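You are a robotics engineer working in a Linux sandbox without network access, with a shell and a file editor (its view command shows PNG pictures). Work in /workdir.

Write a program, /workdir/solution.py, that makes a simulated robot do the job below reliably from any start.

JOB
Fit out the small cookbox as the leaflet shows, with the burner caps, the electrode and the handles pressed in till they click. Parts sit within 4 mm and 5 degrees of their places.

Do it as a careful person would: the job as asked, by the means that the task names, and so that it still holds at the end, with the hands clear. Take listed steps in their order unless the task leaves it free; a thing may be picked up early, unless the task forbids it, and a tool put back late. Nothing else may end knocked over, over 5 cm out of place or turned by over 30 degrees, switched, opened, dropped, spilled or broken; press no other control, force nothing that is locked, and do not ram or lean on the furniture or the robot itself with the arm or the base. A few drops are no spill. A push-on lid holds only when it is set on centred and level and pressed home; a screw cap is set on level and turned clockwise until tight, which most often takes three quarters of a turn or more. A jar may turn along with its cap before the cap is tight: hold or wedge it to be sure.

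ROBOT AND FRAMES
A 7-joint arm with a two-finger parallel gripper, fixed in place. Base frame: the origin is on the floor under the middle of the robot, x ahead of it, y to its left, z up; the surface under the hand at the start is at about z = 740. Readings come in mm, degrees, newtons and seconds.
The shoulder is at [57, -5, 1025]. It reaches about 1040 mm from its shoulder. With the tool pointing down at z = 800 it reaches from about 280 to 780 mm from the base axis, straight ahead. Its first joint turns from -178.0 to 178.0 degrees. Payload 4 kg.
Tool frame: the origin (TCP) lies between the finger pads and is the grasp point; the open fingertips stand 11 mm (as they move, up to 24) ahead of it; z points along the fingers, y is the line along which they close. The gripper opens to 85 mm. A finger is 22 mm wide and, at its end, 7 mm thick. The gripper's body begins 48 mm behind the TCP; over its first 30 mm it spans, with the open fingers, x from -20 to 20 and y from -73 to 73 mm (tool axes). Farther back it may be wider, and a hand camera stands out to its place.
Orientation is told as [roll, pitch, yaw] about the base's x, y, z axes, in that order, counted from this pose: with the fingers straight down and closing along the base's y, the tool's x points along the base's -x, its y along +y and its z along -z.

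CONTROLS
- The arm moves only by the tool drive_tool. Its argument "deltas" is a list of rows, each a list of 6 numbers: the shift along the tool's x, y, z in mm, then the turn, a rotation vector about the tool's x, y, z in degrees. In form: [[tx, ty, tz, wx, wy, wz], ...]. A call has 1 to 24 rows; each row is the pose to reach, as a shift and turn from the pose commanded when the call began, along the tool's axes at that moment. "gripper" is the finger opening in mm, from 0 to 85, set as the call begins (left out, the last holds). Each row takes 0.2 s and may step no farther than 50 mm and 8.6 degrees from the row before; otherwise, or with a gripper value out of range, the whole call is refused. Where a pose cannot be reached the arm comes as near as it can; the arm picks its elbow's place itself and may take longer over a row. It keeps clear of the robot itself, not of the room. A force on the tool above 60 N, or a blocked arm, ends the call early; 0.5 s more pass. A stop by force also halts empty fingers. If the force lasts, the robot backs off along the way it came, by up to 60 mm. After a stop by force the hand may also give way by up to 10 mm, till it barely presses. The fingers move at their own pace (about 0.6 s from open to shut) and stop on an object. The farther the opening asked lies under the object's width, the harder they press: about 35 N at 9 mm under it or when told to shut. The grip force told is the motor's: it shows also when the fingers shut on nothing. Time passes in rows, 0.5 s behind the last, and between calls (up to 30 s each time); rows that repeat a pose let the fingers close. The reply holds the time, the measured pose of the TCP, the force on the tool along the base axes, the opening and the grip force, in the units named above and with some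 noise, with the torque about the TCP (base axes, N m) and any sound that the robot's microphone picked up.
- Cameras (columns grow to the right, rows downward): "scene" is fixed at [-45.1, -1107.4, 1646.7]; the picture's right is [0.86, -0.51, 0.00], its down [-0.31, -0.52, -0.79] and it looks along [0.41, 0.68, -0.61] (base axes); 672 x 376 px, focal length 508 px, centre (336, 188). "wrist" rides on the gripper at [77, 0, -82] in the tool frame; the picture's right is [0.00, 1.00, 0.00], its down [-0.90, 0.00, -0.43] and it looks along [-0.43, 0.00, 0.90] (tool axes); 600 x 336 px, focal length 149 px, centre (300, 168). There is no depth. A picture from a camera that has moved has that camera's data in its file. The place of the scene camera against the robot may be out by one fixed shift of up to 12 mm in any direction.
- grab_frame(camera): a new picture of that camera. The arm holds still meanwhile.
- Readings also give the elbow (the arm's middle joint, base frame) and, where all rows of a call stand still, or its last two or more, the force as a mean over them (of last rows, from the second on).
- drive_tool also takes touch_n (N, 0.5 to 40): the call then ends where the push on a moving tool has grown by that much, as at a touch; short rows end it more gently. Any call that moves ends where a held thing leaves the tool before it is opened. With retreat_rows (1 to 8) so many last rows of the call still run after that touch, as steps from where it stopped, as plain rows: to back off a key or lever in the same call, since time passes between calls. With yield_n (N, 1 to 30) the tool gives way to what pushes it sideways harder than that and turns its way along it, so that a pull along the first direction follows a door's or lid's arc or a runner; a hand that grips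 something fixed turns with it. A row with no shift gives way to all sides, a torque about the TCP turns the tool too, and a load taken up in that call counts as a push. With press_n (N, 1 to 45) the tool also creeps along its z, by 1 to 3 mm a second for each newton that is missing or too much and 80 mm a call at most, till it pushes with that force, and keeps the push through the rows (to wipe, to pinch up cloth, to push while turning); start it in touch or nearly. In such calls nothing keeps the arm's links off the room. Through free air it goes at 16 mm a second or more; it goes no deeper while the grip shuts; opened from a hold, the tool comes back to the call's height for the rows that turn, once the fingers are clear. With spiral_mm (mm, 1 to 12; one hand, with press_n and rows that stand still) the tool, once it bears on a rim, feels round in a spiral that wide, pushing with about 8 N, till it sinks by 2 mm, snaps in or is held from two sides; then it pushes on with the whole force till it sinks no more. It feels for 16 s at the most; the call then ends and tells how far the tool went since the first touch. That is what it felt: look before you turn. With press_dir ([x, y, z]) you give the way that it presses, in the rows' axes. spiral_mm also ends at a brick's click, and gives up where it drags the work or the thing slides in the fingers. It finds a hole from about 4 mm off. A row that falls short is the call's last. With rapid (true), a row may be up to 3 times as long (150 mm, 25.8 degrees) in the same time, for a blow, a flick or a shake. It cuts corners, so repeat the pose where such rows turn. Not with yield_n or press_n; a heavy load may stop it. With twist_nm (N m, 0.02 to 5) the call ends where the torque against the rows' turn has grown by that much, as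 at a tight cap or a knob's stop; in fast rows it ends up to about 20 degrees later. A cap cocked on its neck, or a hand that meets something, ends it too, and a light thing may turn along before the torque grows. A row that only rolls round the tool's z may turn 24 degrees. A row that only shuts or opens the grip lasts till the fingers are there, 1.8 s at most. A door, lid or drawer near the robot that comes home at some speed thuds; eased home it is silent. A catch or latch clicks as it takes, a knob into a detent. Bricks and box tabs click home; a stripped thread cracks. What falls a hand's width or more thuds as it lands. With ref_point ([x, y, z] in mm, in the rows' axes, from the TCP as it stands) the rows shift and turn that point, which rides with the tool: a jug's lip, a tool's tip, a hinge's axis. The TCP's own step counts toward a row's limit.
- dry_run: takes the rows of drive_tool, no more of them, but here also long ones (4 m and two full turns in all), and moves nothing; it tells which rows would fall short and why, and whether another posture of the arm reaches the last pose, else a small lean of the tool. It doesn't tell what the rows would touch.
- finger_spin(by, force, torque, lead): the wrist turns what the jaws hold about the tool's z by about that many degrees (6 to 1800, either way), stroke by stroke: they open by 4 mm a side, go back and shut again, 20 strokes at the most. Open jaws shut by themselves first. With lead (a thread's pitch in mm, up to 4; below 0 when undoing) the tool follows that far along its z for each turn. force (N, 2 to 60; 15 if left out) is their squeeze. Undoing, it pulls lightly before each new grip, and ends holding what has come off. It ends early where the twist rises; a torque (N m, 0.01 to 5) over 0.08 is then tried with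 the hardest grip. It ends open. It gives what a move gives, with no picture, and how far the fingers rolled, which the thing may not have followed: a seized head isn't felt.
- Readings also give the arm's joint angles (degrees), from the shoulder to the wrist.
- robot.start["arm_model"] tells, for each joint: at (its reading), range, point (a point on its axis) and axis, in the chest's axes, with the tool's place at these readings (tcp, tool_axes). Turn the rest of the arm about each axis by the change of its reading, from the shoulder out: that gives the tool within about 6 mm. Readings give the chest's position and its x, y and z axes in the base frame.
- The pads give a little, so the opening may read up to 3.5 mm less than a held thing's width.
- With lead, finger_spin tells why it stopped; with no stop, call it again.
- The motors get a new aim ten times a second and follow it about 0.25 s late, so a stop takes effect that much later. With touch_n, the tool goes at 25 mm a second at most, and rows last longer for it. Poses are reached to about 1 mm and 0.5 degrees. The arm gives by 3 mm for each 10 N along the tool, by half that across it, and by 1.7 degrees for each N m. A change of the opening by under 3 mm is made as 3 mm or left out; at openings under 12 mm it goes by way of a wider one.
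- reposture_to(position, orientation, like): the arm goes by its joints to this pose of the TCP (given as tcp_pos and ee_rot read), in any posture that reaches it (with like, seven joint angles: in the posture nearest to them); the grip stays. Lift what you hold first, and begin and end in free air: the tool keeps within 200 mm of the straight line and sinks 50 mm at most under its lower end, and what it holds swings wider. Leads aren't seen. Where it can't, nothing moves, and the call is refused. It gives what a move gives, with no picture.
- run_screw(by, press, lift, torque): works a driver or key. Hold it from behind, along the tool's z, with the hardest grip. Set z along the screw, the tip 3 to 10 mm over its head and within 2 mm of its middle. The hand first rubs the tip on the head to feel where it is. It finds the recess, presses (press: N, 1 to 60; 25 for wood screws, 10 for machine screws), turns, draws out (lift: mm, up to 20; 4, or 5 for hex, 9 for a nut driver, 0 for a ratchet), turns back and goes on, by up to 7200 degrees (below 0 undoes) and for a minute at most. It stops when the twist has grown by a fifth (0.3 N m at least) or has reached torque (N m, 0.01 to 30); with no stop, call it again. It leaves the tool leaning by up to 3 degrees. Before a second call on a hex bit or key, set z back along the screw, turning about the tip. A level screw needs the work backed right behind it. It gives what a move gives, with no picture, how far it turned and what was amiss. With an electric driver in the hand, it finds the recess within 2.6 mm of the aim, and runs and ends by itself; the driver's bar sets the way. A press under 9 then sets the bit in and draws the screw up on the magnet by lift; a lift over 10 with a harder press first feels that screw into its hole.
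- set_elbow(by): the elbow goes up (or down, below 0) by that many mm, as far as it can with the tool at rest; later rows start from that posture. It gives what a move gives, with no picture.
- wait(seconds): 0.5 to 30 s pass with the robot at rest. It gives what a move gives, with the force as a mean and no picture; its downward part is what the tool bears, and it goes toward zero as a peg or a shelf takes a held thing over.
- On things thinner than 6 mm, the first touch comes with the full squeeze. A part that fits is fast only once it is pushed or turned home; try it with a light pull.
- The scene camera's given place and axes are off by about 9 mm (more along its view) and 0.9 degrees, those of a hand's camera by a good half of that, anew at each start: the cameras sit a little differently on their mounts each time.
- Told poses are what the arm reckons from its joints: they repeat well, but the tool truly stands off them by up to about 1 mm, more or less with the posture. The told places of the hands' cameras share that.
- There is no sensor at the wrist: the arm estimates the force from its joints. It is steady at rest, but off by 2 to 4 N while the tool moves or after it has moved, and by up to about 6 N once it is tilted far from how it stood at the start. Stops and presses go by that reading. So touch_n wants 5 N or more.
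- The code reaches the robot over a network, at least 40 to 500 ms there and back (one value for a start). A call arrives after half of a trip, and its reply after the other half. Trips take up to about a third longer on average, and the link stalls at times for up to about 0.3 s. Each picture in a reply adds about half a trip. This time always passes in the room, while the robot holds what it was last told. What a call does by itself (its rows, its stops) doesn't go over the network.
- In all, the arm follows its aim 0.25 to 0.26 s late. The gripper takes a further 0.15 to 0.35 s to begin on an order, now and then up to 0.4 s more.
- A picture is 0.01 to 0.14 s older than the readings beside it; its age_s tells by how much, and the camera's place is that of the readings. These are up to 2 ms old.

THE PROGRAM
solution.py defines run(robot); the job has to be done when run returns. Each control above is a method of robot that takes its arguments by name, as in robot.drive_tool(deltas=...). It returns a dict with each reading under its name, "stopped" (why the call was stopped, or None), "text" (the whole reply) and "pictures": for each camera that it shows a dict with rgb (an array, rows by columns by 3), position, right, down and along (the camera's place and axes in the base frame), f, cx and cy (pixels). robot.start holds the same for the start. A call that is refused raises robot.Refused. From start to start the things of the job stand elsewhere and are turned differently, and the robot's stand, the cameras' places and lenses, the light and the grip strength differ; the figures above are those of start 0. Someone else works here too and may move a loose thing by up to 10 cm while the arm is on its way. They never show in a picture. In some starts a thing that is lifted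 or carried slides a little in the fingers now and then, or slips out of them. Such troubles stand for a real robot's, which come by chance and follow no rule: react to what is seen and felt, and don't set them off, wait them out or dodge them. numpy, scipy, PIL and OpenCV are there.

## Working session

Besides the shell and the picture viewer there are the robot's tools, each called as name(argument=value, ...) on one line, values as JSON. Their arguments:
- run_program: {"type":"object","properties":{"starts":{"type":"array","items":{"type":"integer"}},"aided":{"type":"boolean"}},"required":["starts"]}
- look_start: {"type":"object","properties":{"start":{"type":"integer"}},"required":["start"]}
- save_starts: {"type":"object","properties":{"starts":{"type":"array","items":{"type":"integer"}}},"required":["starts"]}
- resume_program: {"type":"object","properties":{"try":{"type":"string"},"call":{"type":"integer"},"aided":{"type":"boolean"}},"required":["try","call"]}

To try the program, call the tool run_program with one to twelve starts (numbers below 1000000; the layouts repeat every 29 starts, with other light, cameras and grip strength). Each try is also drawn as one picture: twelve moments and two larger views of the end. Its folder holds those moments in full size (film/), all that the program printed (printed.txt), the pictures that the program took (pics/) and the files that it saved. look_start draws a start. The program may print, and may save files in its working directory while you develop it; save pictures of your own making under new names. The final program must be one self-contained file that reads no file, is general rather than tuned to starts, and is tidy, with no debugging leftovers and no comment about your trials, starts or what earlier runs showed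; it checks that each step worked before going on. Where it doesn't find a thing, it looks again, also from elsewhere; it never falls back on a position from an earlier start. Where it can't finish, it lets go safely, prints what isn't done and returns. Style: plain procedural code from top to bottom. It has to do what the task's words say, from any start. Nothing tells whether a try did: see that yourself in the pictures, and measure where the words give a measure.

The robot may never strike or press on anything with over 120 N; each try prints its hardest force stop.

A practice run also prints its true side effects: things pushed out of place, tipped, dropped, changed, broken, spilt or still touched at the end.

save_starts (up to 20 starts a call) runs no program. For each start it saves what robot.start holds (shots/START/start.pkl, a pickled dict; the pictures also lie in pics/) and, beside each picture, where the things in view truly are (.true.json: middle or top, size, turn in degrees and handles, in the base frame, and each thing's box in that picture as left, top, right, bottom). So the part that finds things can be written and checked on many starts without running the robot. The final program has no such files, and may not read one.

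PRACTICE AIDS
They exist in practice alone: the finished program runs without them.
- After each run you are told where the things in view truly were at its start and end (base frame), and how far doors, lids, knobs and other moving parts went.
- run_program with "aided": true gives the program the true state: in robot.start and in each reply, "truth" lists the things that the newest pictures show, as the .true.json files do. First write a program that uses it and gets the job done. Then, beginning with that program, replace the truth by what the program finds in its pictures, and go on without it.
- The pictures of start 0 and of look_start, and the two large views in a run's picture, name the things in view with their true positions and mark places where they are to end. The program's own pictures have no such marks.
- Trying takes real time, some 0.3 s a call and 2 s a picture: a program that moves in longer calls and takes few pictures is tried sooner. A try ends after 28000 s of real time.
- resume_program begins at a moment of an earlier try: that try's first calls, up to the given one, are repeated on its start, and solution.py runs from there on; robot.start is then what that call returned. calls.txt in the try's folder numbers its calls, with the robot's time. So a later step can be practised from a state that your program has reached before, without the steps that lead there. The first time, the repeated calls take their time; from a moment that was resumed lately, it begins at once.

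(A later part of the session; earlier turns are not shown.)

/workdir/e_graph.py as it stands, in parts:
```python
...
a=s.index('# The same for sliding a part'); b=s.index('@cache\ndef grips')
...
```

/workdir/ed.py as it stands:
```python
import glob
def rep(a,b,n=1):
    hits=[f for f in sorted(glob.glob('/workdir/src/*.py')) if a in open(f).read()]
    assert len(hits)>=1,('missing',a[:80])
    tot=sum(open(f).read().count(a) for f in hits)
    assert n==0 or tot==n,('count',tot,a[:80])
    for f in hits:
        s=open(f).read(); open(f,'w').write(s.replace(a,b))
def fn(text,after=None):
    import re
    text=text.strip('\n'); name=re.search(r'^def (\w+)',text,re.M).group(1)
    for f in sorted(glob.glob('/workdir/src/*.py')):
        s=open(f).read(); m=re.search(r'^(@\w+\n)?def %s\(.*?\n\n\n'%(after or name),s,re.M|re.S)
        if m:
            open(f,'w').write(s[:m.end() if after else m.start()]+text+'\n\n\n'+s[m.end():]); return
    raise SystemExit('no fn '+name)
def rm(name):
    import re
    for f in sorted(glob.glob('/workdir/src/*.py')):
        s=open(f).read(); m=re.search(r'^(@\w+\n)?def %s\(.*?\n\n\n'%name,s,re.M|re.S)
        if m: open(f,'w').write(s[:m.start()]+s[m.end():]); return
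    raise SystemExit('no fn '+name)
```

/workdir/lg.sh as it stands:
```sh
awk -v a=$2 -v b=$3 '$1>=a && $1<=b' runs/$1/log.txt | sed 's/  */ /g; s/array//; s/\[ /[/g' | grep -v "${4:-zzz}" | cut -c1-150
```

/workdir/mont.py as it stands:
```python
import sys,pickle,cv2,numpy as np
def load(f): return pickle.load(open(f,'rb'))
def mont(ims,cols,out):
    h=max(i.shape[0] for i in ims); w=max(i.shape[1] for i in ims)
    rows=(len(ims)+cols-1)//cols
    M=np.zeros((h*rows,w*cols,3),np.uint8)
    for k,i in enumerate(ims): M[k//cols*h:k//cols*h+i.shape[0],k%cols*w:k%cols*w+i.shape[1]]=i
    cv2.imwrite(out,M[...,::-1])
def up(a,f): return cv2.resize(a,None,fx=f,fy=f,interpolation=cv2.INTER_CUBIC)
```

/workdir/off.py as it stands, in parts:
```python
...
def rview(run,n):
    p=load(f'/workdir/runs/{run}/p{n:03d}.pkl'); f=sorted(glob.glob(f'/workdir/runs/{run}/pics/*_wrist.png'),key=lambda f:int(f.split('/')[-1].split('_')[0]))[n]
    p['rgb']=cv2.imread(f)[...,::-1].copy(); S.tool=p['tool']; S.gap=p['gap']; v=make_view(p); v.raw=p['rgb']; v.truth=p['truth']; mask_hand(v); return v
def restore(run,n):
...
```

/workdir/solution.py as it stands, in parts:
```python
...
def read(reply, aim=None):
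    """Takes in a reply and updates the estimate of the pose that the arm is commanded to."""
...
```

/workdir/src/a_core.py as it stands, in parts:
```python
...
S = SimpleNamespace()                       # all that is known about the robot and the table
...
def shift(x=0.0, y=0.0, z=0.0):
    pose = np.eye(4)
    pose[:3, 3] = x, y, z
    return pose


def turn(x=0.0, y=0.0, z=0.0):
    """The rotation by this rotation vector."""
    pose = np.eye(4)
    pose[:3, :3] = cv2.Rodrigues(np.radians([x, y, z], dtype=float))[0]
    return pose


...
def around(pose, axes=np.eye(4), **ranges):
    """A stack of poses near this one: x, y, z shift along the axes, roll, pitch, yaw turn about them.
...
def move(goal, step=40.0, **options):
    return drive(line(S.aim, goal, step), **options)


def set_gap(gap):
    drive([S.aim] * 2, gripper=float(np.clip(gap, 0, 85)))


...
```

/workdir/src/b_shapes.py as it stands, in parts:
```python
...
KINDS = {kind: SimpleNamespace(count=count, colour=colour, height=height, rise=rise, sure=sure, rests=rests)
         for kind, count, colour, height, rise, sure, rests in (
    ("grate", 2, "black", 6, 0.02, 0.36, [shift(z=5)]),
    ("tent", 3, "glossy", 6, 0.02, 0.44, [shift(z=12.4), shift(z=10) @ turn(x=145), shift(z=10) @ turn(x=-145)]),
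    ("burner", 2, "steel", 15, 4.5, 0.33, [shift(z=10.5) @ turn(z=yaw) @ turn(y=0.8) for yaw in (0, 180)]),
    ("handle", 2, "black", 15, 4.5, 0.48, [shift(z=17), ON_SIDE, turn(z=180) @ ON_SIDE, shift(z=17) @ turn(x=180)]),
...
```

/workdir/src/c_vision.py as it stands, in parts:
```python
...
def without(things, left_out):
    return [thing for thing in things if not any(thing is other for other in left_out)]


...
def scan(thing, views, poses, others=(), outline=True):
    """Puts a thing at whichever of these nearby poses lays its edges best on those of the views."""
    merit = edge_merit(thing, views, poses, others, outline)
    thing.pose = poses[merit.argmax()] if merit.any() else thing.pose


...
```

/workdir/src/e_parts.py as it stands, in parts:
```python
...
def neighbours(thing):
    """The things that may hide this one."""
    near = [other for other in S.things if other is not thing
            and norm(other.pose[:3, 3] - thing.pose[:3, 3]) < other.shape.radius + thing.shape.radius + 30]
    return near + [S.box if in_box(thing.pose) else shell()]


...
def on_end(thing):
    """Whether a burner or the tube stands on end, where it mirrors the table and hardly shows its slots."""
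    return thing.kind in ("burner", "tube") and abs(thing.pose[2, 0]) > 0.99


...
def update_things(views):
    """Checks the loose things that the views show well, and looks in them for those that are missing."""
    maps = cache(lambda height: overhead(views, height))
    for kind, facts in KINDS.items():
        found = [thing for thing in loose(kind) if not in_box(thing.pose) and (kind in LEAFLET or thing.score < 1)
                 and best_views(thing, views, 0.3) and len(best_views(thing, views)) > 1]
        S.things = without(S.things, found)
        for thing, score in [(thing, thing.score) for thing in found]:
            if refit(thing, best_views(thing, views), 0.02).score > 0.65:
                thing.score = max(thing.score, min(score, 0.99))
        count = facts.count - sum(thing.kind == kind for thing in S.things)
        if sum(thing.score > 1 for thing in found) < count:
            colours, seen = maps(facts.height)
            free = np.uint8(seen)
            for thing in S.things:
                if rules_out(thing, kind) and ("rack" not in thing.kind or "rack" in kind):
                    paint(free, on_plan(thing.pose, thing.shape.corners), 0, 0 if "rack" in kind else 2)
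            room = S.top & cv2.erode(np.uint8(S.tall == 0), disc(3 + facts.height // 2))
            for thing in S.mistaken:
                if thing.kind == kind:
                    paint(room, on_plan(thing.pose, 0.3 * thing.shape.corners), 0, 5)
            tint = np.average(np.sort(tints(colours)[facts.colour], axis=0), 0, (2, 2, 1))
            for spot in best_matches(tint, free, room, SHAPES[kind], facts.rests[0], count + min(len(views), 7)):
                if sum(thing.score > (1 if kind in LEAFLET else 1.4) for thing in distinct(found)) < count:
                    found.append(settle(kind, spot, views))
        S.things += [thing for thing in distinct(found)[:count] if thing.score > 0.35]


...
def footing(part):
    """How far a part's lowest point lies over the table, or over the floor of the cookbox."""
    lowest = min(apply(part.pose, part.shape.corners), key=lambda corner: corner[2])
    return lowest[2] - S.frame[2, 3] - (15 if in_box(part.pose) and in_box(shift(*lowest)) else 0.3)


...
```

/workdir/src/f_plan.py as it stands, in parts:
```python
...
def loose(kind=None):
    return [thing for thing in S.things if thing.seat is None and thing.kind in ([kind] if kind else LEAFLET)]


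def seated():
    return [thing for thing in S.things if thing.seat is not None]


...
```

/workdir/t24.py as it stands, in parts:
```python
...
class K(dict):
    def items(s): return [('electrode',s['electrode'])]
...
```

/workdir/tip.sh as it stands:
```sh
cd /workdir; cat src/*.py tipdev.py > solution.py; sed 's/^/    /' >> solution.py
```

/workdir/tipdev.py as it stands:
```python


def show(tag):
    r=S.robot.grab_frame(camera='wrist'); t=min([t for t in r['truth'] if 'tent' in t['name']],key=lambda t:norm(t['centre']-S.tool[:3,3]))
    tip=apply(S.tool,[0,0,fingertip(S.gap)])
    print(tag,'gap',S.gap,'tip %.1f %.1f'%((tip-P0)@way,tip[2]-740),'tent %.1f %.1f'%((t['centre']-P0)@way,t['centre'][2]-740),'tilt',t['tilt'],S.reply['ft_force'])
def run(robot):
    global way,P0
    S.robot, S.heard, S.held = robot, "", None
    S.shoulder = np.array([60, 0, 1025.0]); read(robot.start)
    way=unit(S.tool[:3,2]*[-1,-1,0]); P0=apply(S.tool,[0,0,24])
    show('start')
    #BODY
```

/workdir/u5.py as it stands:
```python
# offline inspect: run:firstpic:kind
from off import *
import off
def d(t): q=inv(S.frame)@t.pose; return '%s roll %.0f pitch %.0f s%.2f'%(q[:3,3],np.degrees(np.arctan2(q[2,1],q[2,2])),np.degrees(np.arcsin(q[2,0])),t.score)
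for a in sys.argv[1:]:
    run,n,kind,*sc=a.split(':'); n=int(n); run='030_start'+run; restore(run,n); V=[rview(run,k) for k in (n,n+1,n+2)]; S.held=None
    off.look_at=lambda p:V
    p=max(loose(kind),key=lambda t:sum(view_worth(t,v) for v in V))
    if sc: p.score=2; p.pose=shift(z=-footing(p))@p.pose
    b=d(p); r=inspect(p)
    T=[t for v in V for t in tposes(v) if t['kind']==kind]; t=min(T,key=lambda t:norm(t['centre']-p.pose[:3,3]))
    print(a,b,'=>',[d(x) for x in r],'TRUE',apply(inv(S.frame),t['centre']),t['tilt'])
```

```bash
cd /workdir && export OMP_NUM_THREADS=1 OPENBLAS_NUM_THREADS=1 && cat > u3.py <<'E'
from off import *
import off
run,n='030_start110',67; restore(run,n); V=[rview(run,k) for k in (n,n+1,n+2)]
def d(t): q=inv(S.frame)@t.pose; return '%s %s s%.2f'%(t.kind,q[:3,3],t.score)
print([d(t) for t in S.things])
p=[t for t in S.things if t.kind=='burner' and on_end(t)][0]; p.pose=shift(z=-footing(p))@p.pose; p.score=2
scan(p, V, around(p.pose, x=(16, 1.6), y=(16, 1.6), yaw=(30, 10)), neighbours(p)); print(d(p))
f=off.refit
def g(*a): r=f(*a); (r.kind=='burner') and print(d(r),len(a[1])); return r
off.refit=g
update_things(V); print([d(t) for t in S.things if t.kind=='burner'])
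E
python u3.py | cut -c1-900
```

```text
['grate [  12.38 -367.53    4.96] s1.65', 'grate [-174.74 -401.5     4.99] s1.45', 'handle [-153.49  -70.14   16.7 ] s1.60', 'handle [-224.8  -204.16    9.09] s1.54', 'handle rack [-223.16   -0.08    0.02] s1.40', 'burner rack [-192.82  325.74    0.02] s1.30', 'cap [-117.13 -228.2     7.95] s2.10', 'tube [-151.34   53.3     6.59] s1.80', 'burner [ -1.97 -72.03  38.03] s1.45', 'electrode [-262.5   248.32   20.21] s2.37', 'burner [-272.15  164.6    -0.62] s0.68', 'tent [-106.66  322.59   12.35] s1.46', 'tent [ -7.58 330.37  12.38] s1.26', 'cap [-168.46  166.65    8.89] s2.50', 'tent [138.62 350.73  12.38] s1.57', 'burner [-187.32  497.87   85.39] s0.54']
burner [-176.12  497.85   83.35] s2.00
burner [-177.32  496.98   83.34] s0.99 3
['burner [ -1.97 -72.03  38.03] s1.45', 'burner [-272.15  164.6    -0.62] s0.68']
```

```bash
cd /workdir && export OMP_NUM_THREADS=1 OPENBLAS_NUM_THREADS=1 && cat > e_f2.py <<'E'
from ed import *
rep('''    for kind, facts in KINDS.items():
        found = [thing''','''    for kind, facts in KINDS.items():
        fitted = sum(thing.kind == kind for thing in seated())
        S.things = without(S.things, sorted(loose(kind), key=lambda thing: -thing.score)[facts.count - fitted:])
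        found = [thing''')
E
python e_f2.py; python u5.py 110:67:burner:l; bash lg.sh 030_start113 3330 3710 | grep -v "check_box\|s0.00" | cut -c1-140 | tail -32; grep -c . runs/030_start113/log.txt
```

```text
110:67:burner:l [-187.32  497.87   83.35] roll 10 pitch 90 s2.00 => ['[-177.36  497.03   83.33] roll 8 pitch 90 s1.61'] TRUE [-176.78  497.53   82.81] 90
3478 c1509 p545 update_things +handle [-184. -270.8 21.5] yaw-172 tilt90 s1.02 TRUE[180.6 100.1 61.5] y-11.0 t0; -handle 
3492 c1515 p548 update_things -handle 
3492 c1515 p548 hunt handle [-177.6 -454.9 17.9] yaw23 tilt85 s0.49 TRUE[174.2 284.2 65.1] y-26.2 t0 [7s]
3492 c1515 p548 study handle [-177.6 -455.2 17.7] yaw23 tilt85 s0.67 TRUE[174.2 284.5 65.3] y-26.3 t0 views 3 
3515 c1521 p551 update_things +handle [2.8 -374. 24.4] yaw125 tilt0 s0.77 TRUE[-6.2 203.3 58.5] y-38.5 t0; -handle 
3527 c1527 p554 update_things +handle [-288.9 -293.5 17.1] yaw90 tilt180 s0.49 TRUE[285.5 122.8 65.9] y-3.2 t0; -handle 
3527 c1527 p554 hunt handle [36.1 -287.1 14.3] yaw37 tilt169 s0.25 TRUE[-39.5 116.4 68.7] y-39.8 t0 [9s]
3527 c1527 p554 study handle [41.8 -288.4 10.1] yaw36 tilt80 s0.41 TRUE[-45.2 117.7 72.9] y-39.4 t0 views 3 
3550 c1533 p557 update_things -handle 
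3550 c1533 p557 hunt handle [-194.1 -413.5 9.7] yaw-82 tilt87 s0.86 TRUE[190.7 242.8 73.3] y-10.7 t0 [5s]
3550 c1533 p557 study handle [-195. -405.7 11.3] yaw-82 tilt87 s1.14 TRUE[191.6 235. 71.7] y-10.6 t0 views 3 
3570 c1539 p560 update_things -handle 
3570 c1539 p560 hunt handle [-129.9 -332.8 16.6] yaw-83 tilt35 s0.35 TRUE[126.5 162. 66.4] y-9.8 t0 [6s]
3570 c1539 p560 study handle [-129.4 -331.8 15.3] yaw-83 tilt35 s0.52 TRUE[126. 161.1 67.7] y-9.9 t0 views 3 
3570 c1539 p560 next_move NONE handle 
3593 c1547 p564 hunt handle [-59.8 141.4 6.8] yaw7 tilt128 s0.19 TRUE[22.3 4.9 10.2] y-11.4 t180 [12s]
3637 c1567 p574 survey 10 
3637 c1567 p574 update_things +handle [-37.9 140.5 9.6] yaw176 tilt90 s1.63 TRUE[0.5 5.8 7.4] y-0.5 t180 
3637 c1567 p574 search handle missing False [15s]
3637 c1567 p574 next_move NONE handle 
3650 c1573 p577 study handle [-37.5 141.7 12.3] yaw176 tilt101 s1.26 TRUE[0. 4.6 4.7] y-0.0 t180 views 3 
3650 c1573 p577 next_move NONE handle 
3662 c1579 p580 update_things +handle [-37.6 147.1 16.5] yaw-4 tilt180 s1.69 TRUE[0.1 -0.8 0.5] y-0.2 t180; -handle 
3662 c1579 p580 study handle [-37.5 147.2 16.9] yaw-4 tilt180 s1.65 TRUE[0.1 -0.9 0.1] y-0.3 t180 views 3 
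3662 c1579 p580 next_move NONE handle 
3676 c1585 p583 study handle [-37.5 147.2 16.9] yaw-4 tilt180 s1.57 TRUE[0.1 -0.9 0.1] y-0.3 t180 views 3 
3676 c1585 p583 next_move NONE handle 
3689 c1591 p586 study handle [-37.2 147.4 16.9] yaw-4 tilt180 s1.73 TRUE[-0.2 -1.1 0.1] y-0.3 t180 views 3 
3689 c1591 p586 next_move NONE handle 
3702 c1597 p589 study handle [-37.6 147.2 16.9] yaw-4 tilt180 s1.60 TRUE[0.2 -0.9 0.1] y-0.2 t180 views 3 
3702 c1597 p589 GAVE UP handle
3708 c1598 p589 END cpu 851
502
```

```bash
cd /workdir && bash tip.sh <<'E'
for gap,reach,rise in (13,16,-4),(24,20,0),(24,20,0),(24,20,0):
    set_gap(gap); show('gap')
    move(shift(*reach*way[:2],rise)@S.aim,4,touch_n=14); show('swept')
E
head -3 runs/033_start111/calls.txt | cut -c1-100; wc -l runs/033_start111/calls.txt; sed -n 27,33p runs/033_start111/moves.txt | cut -c1-200
```

```text
1 5.6 s drive_tool
2 6.5 s drive_tool
3 6.7 s grab_frame
311 runs/033_start111/calls.txt
43 440.0 7 [332.9, 514.2, 839.6] [0.2, 0.1, -110.3] [59.9, 47.8, -4.2, 72.8, 3.9, 59.4, 5.0] [1.8, -1.7, 0.6] 0.0 {'gripper': 0.0}
45 450.1 4 [268.4, 601.2, 805.8] [2.6, 0.4, -104.0] [70.3, 57.0, -3.9, 59.6, 6.5, 63.1, 0.6] [1.7, -0.3, 0.1] 18.9 {'gripper': 19.0}
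46 451.0 1 [268.2, 601.1, 805.4] [2.6, 0.3, -104.0] [70.4, 57.0, -3.9, 59.6, 6.5, 63.1, 0.6] [1.7, -0.4, 0.1] 18.9 {}
48 454.2 11 [268.4, 599.7, 772.4] [2.6, 0.3, -104.0] [70.3, 59.3, -3.8, 61.2, 6.8, 59.3, 0.3] [1.9, -0.4, -0.5] 18.9 {'touch_n': 6}
49 455.6 2 [268.5, 599.7, 772.8] [2.6, 0.4, -104.0] [70.3, 59.2, -3.8, 61.2, 6.8, 59.3, 0.3] [2.1, -0.2, -0.5] 6.7 {'gripper': 0.0}
51 458.2 3 [268.5, 600.3, 794.2] [2.5, 0.3, -104.0] [70.2, 57.7, -4.0, 60.3, 6.7, 61.8, 0.5] [1.3, -0.1, -0.8] 6.7 {}
52 461.6 13 [330.8, 632.3, 803.7] [-43.8, 0.1, -134.9] [38.8, 67.3, -24.1, 59.0, -26.4, 55.9, 12.2] [2.5, -0.4, -1.5] 6.7 {}
```

resume_program(try="033_start111", call=195, aided=true)

```text
start 111: the program ran to its end; ended at 425 s after 17 calls; force stops 0; side effects: none; picture: runs/034_start111/film.png
truly, at the start (base frame, mm): short burner middle [163.0, 401.0, 759.0], turned -135.0 degrees; small grate middle [689.0, -86.0, 745.0], turned 42.0 degrees; short burner middle [201.0, 440.0, 759.0], turned -135.0 degrees; small grate middle [814.0, 153.0, 745.0], turned 32.0 degrees; short heat tent middle [278.0, 472.0, 752.0], turned -149.0 degrees; short heat tent middle [335.0, 536.0, 752.0], turned 43.0 degrees; short heat tent middle [394.0, 672.0, 752.0], turned -140.0 degrees; crossover tube middle [358.0, 299.0, 747.0], turned -43.0 degrees; burner cap middle [235.0, 321.0, 749.0], turned -122.0 degrees; burner cap middle [579.0, 17.0, 749.0], turned -23.0 degrees; carry handle middle [450.0, 188.0, 757.0], turned 20.0 degrees; carry handle middle [450.0, 110.0, 763.0], turned 45.0 degrees; spark electrode middle [277.0, 342.0, 760.0], turned 11.0 degrees; small cookbox middle [550.0, 325.0, 786.0], turned -45.0 degrees
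truly, at the end (base frame, mm): short burner middle [163.0, 401.0, 759.0], turned -135.0 degrees; small grate middle [689.0, -86.0, 745.0], turned 42.0 degrees; short burner middle [200.0, 441.0, 759.0], turned -134.0 degrees; small grate middle [814.0, 153.0, 745.0], turned 32.0 degrees; short heat tent middle [250.0, 485.0, 750.0], turned -114.0 degrees; short heat tent middle [550.0, 325.0, 806.0], turned -45.0 degrees; short heat tent middle [282.0, 597.0, 750.0], turned -16.0 degrees; crossover tube middle [358.0, 299.0, 747.0], turned -43.0 degrees; burner cap middle [235.0, 321.0, 749.0], turned -122.0 degrees; burner cap middle [579.0, 17.0, 749.0], turned -23.0 degrees; carry handle middle [450.0, 188.0, 757.0], turned 20.0 degrees; carry handle middle [450.0, 110.0, 763.0], turned 45.0 degrees; spark electrode middle [277.0, 342.0, 760.0], turned 11.0 degrees; small cookbox middle [550.0, 325.0, 786.0], turned -45.0 degrees; burners carton middle [475.0, 872.0, 800.0], turned -46.0 degrees
start gap 6.7 tip -0.3 30.3 tent 8.8 21.0 tilt 100 [0.5, 0.0, 1.5]
gap gap 12.9 tip 0.1 30.3 tent 3.0 10.0 tilt 146 [0.9, 0.2, 0.2]
swept gap 12.9 tip 15.4 25.7 tent 3.0 10.0 tilt 146 [2.7, 0.0, 1.8]
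gap gap 24.1 tip 16.2 26.2 tent 3.0 10.0 tilt 146 [2.2, 0.0, 1.7]
swept gap 24.1 tip 36.1 26.5 tent 3.0 10.0 tilt 146 [2.4, -0.5, 0.3]
gap gap 24.1 tip 35.6 26.7 tent 3.0 10.0 tilt 146 [2.4, -0.6, 0.2]
swept gap 24.1 tip 55.9 26.8 tent 3.0 10.0 tilt 146 [1.9, -0.9, 0.0]
gap gap 24.1 tip 56.1 26.5 tent 3.0 10.0 tilt 146 [1.9, -1.0, 0.1]
swept gap 24.1 tip 75.8 26.4 tent 3.0 10.0 tilt 146 [2.7, -0.5, 0.7]
```

```bash
cd /workdir && bash tip.sh <<'E'
for gap,reach,rise in (10,20,-4),(24,18,0),(24,20,0),(24,20,0):
    set_gap(gap); show('gap')
    move(shift(*reach*way[:2],rise)@S.aim,4,touch_n=14); show('swept')
E
```

```text
(no output)
```

resume_program(try="033_start111", call=195, aided=true)

```text
start 111: the program ran to its end; ended at 425 s after 17 calls; force stops 0; side effects: none; picture: runs/035_start111/film.png
truly, at the start (base frame, mm): short burner middle [163.0, 401.0, 759.0], turned -135.0 degrees; small grate middle [689.0, -86.0, 745.0], turned 42.0 degrees; short burner middle [201.0, 440.0, 759.0], turned -135.0 degrees; small grate middle [814.0, 153.0, 745.0], turned 32.0 degrees; short heat tent middle [278.0, 472.0, 752.0], turned -149.0 degrees; short heat tent middle [335.0, 536.0, 752.0], turned 43.0 degrees; short heat tent middle [394.0, 672.0, 752.0], turned -140.0 degrees; crossover tube middle [358.0, 299.0, 747.0], turned -43.0 degrees; burner cap middle [235.0, 321.0, 749.0], turned -122.0 degrees; burner cap middle [579.0, 17.0, 749.0], turned -23.0 degrees; carry handle middle [450.0, 188.0, 757.0], turned 20.0 degrees; carry handle middle [450.0, 110.0, 763.0], turned 45.0 degrees; spark electrode middle [277.0, 342.0, 760.0], turned 11.0 degrees; small cookbox middle [550.0, 325.0, 786.0], turned -45.0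 degrees
truly, at the end (base frame, mm): short burner middle [163.0, 401.0, 759.0], turned -135.0 degrees; small grate middle [689.0, -86.0, 745.0], turned 42.0 degrees; short burner middle [200.0, 441.0, 759.0], turned -134.0 degrees; small grate middle [814.0, 153.0, 745.0], turned 32.0 degrees; short heat tent middle [250.0, 485.0, 750.0], turned -114.0 degrees; short heat tent middle [550.0, 325.0, 806.0], turned -45.0 degrees; short heat tent middle [282.0, 597.0, 750.0], turned -16.0 degrees; crossover tube middle [358.0, 299.0, 747.0], turned -43.0 degrees; burner cap middle [235.0, 321.0, 749.0], turned -122.0 degrees; burner cap middle [579.0, 17.0, 749.0], turned -23.0 degrees; carry handle middle [450.0, 188.0, 757.0], turned 20.0 degrees; carry handle middle [450.0, 110.0, 763.0], turned 45.0 degrees; spark electrode middle [277.0, 342.0, 760.0], turned 11.0 degrees; small cookbox middle [550.0, 325.0, 786.0], turned -45.0 degrees; burners carton middle [475.0, 872.0, 800.0], turned -46.0 degrees
start gap 6.7 tip -0.3 30.3 tent 8.8 21.0 tilt 100 [0.5, 0.0, 1.5]
gap gap 10.0 tip 0.1 30.3 tent 3.0 10.0 tilt 146 [0.9, 0.2, 0.2]
swept gap 10.0 tip 20.0 26.2 tent 3.0 10.0 tilt 146 [2.9, 0.6, 1.1]
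gap gap 24.1 tip 19.4 26.5 tent 3.0 10.0 tilt 146 [2.6, 0.2, 1.3]
swept gap 24.1 tip 37.7 26.5 tent 3.0 10.0 tilt 146 [1.4, -0.5, -0.3]
gap gap 24.1 tip 37.7 26.5 tent 3.0 10.0 tilt 146 [1.5, -0.6, -0.3]
swept gap 24.1 tip 57.9 26.4 tent 3.0 10.0 tilt 146 [2.0, -0.5, -0.3]
gap gap 24.1 tip 57.7 26.5 tent 3.0 10.0 tilt 146 [2.0, -0.5, -0.3]
swept gap 24.1 tip 78.2 26.1 tent 3.0 10.0 tilt 146 [2.2, -1.1, 0.3]
```

```bash
cd /workdir && bash tip.sh <<'E'
piv=shift(*(P0+15.3*way)[:2],740)
move(shift(z=1.2)@piv@turn(*15*np.cross([0,0,1],way))@inv(piv)@S.aim,4); show('turned')
for gap,reach,rise in (10,16,-5),(22,18,-1),(22,20,0),(22,20,0):
    set_gap(gap); show('gap')
    move(shift(*reach*way[:2],rise)@S.aim,4,touch_n=14); show('swept')
E
```

```text
(no output)
```

resume_program(try="033_start111", call=195, aided=true)

```text
start 111: the program ran to its end; ended at 428 s after 19 calls; force stops 0; side effects: cb box is still touched; picture: runs/036_start111/film.png
truly, at the start (base frame, mm): short burner middle [163.0, 401.0, 759.0], turned -135.0 degrees; small grate middle [689.0, -86.0, 745.0], turned 42.0 degrees; short burner middle [201.0, 440.0, 759.0], turned -135.0 degrees; small grate middle [814.0, 153.0, 745.0], turned 32.0 degrees; short heat tent middle [278.0, 472.0, 752.0], turned -149.0 degrees; short heat tent middle [335.0, 536.0, 752.0], turned 43.0 degrees; short heat tent middle [394.0, 672.0, 752.0], turned -140.0 degrees; crossover tube middle [358.0, 299.0, 747.0], turned -43.0 degrees; burner cap middle [235.0, 321.0, 749.0], turned -122.0 degrees; burner cap middle [579.0, 17.0, 749.0], turned -23.0 degrees; carry handle middle [450.0, 188.0, 757.0], turned 20.0 degrees; carry handle middle [450.0, 110.0, 763.0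], turned 45.0 degrees; spark electrode middle [277.0, 342.0, 760.0], turned 11.0 degrees; small cookbox middle [550.0, 325.0, 786.0], turned -45.0 degrees
truly, at the end (base frame, mm): short burner middle [163.0, 401.0, 759.0], turned -135.0 degrees; small grate middle [689.0, -86.0, 745.0], turned 42.0 degrees; short burner middle [200.0, 441.0, 759.0], turned -134.0 degrees; small grate middle [814.0, 153.0, 745.0], turned 32.0 degrees; short heat tent middle [250.0, 484.0, 750.0], turned -115.0 degrees; short heat tent middle [550.0, 325.0, 806.0], turned -45.0 degrees; short heat tent middle [277.0, 604.0, 750.0], turned -12.0 degrees; crossover tube middle [358.0, 299.0, 747.0], turned -43.0 degrees; burner cap middle [235.0, 321.0, 749.0], turned -122.0 degrees; burner cap middle [579.0, 17.0, 749.0], turned -23.0 degrees; carry handle middle [450.0, 188.0, 757.0], turned 20.0 degrees; carry handle middle [450.0, 110.0, 763.0], turned 45.0 degrees; spark electrode middle [277.0, 342.0, 760.0], turned 11.0 degrees; small cookbox middle [550.0, 325.0, 786.0], turned -45.0 degrees; burners carton middle [475.0, 872.0, 800.0], turned -46.0 degrees
start gap 6.7 tip -0.3 30.3 tent 8.8 21.0 tilt 100 [0.5, 0.0, 1.5]
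turned gap 7.0 tip 8.3 37.8 tent 15.5 26.0 tilt 86 [2.6, 1.2, 4.6]
gap gap 10.0 tip 8.3 37.3 tent -4.8 10.0 tilt 146 [3.0, -0.8, 1.1]
swept gap 10.0 tip 23.7 29.3 tent -4.8 10.0 tilt 146 [1.3, -0.2, 0.8]
gap gap 21.8 tip 24.0 29.3 tent -4.8 10.0 tilt 146 [1.3, -0.3, 0.9]
swept gap 21.8 tip 42.5 27.8 tent -4.8 10.0 tilt 146 [2.1, 0.3, -0.4]
gap gap 21.8 tip 41.7 28.0 tent -4.8 10.0 tilt 146 [2.1, 0.3, -0.4]
swept gap 21.8 tip 61.8 27.9 tent -4.8 10.0 tilt 146 [1.9, 0.3, 0.2]
gap gap 21.8 tip 61.6 28.2 tent -4.8 10.0 tilt 146 [1.8, 0.3, 0.2]
swept gap 21.8 tip 76.4 29.0 tent -4.8 10.0 tilt 146 [1.5, 0.6, 2.1]
```

```bash
cd /workdir && cat mk.sh && bash mk.sh final && wc -l solution.py && awk 'length>120' solution.py | wc -l && python -m pyflakes solution.py; python -c "import ast;ast.parse(open('solution.py').read())"
```

```text
cd /workdir; cat src/*.py > solution.py; [ "$1" = final ] || sed "s/@INJECT@/'$1'.split()/" dev.py >> solution.py; python -m pyflakes solution.py 2>/dev/null | head; python -c "import ast;ast.parse(open('solution.py').read())" && wc -l solution.py
1947 solution.py
1947 solution.py
0
python3.13: No module named pyflakes
```

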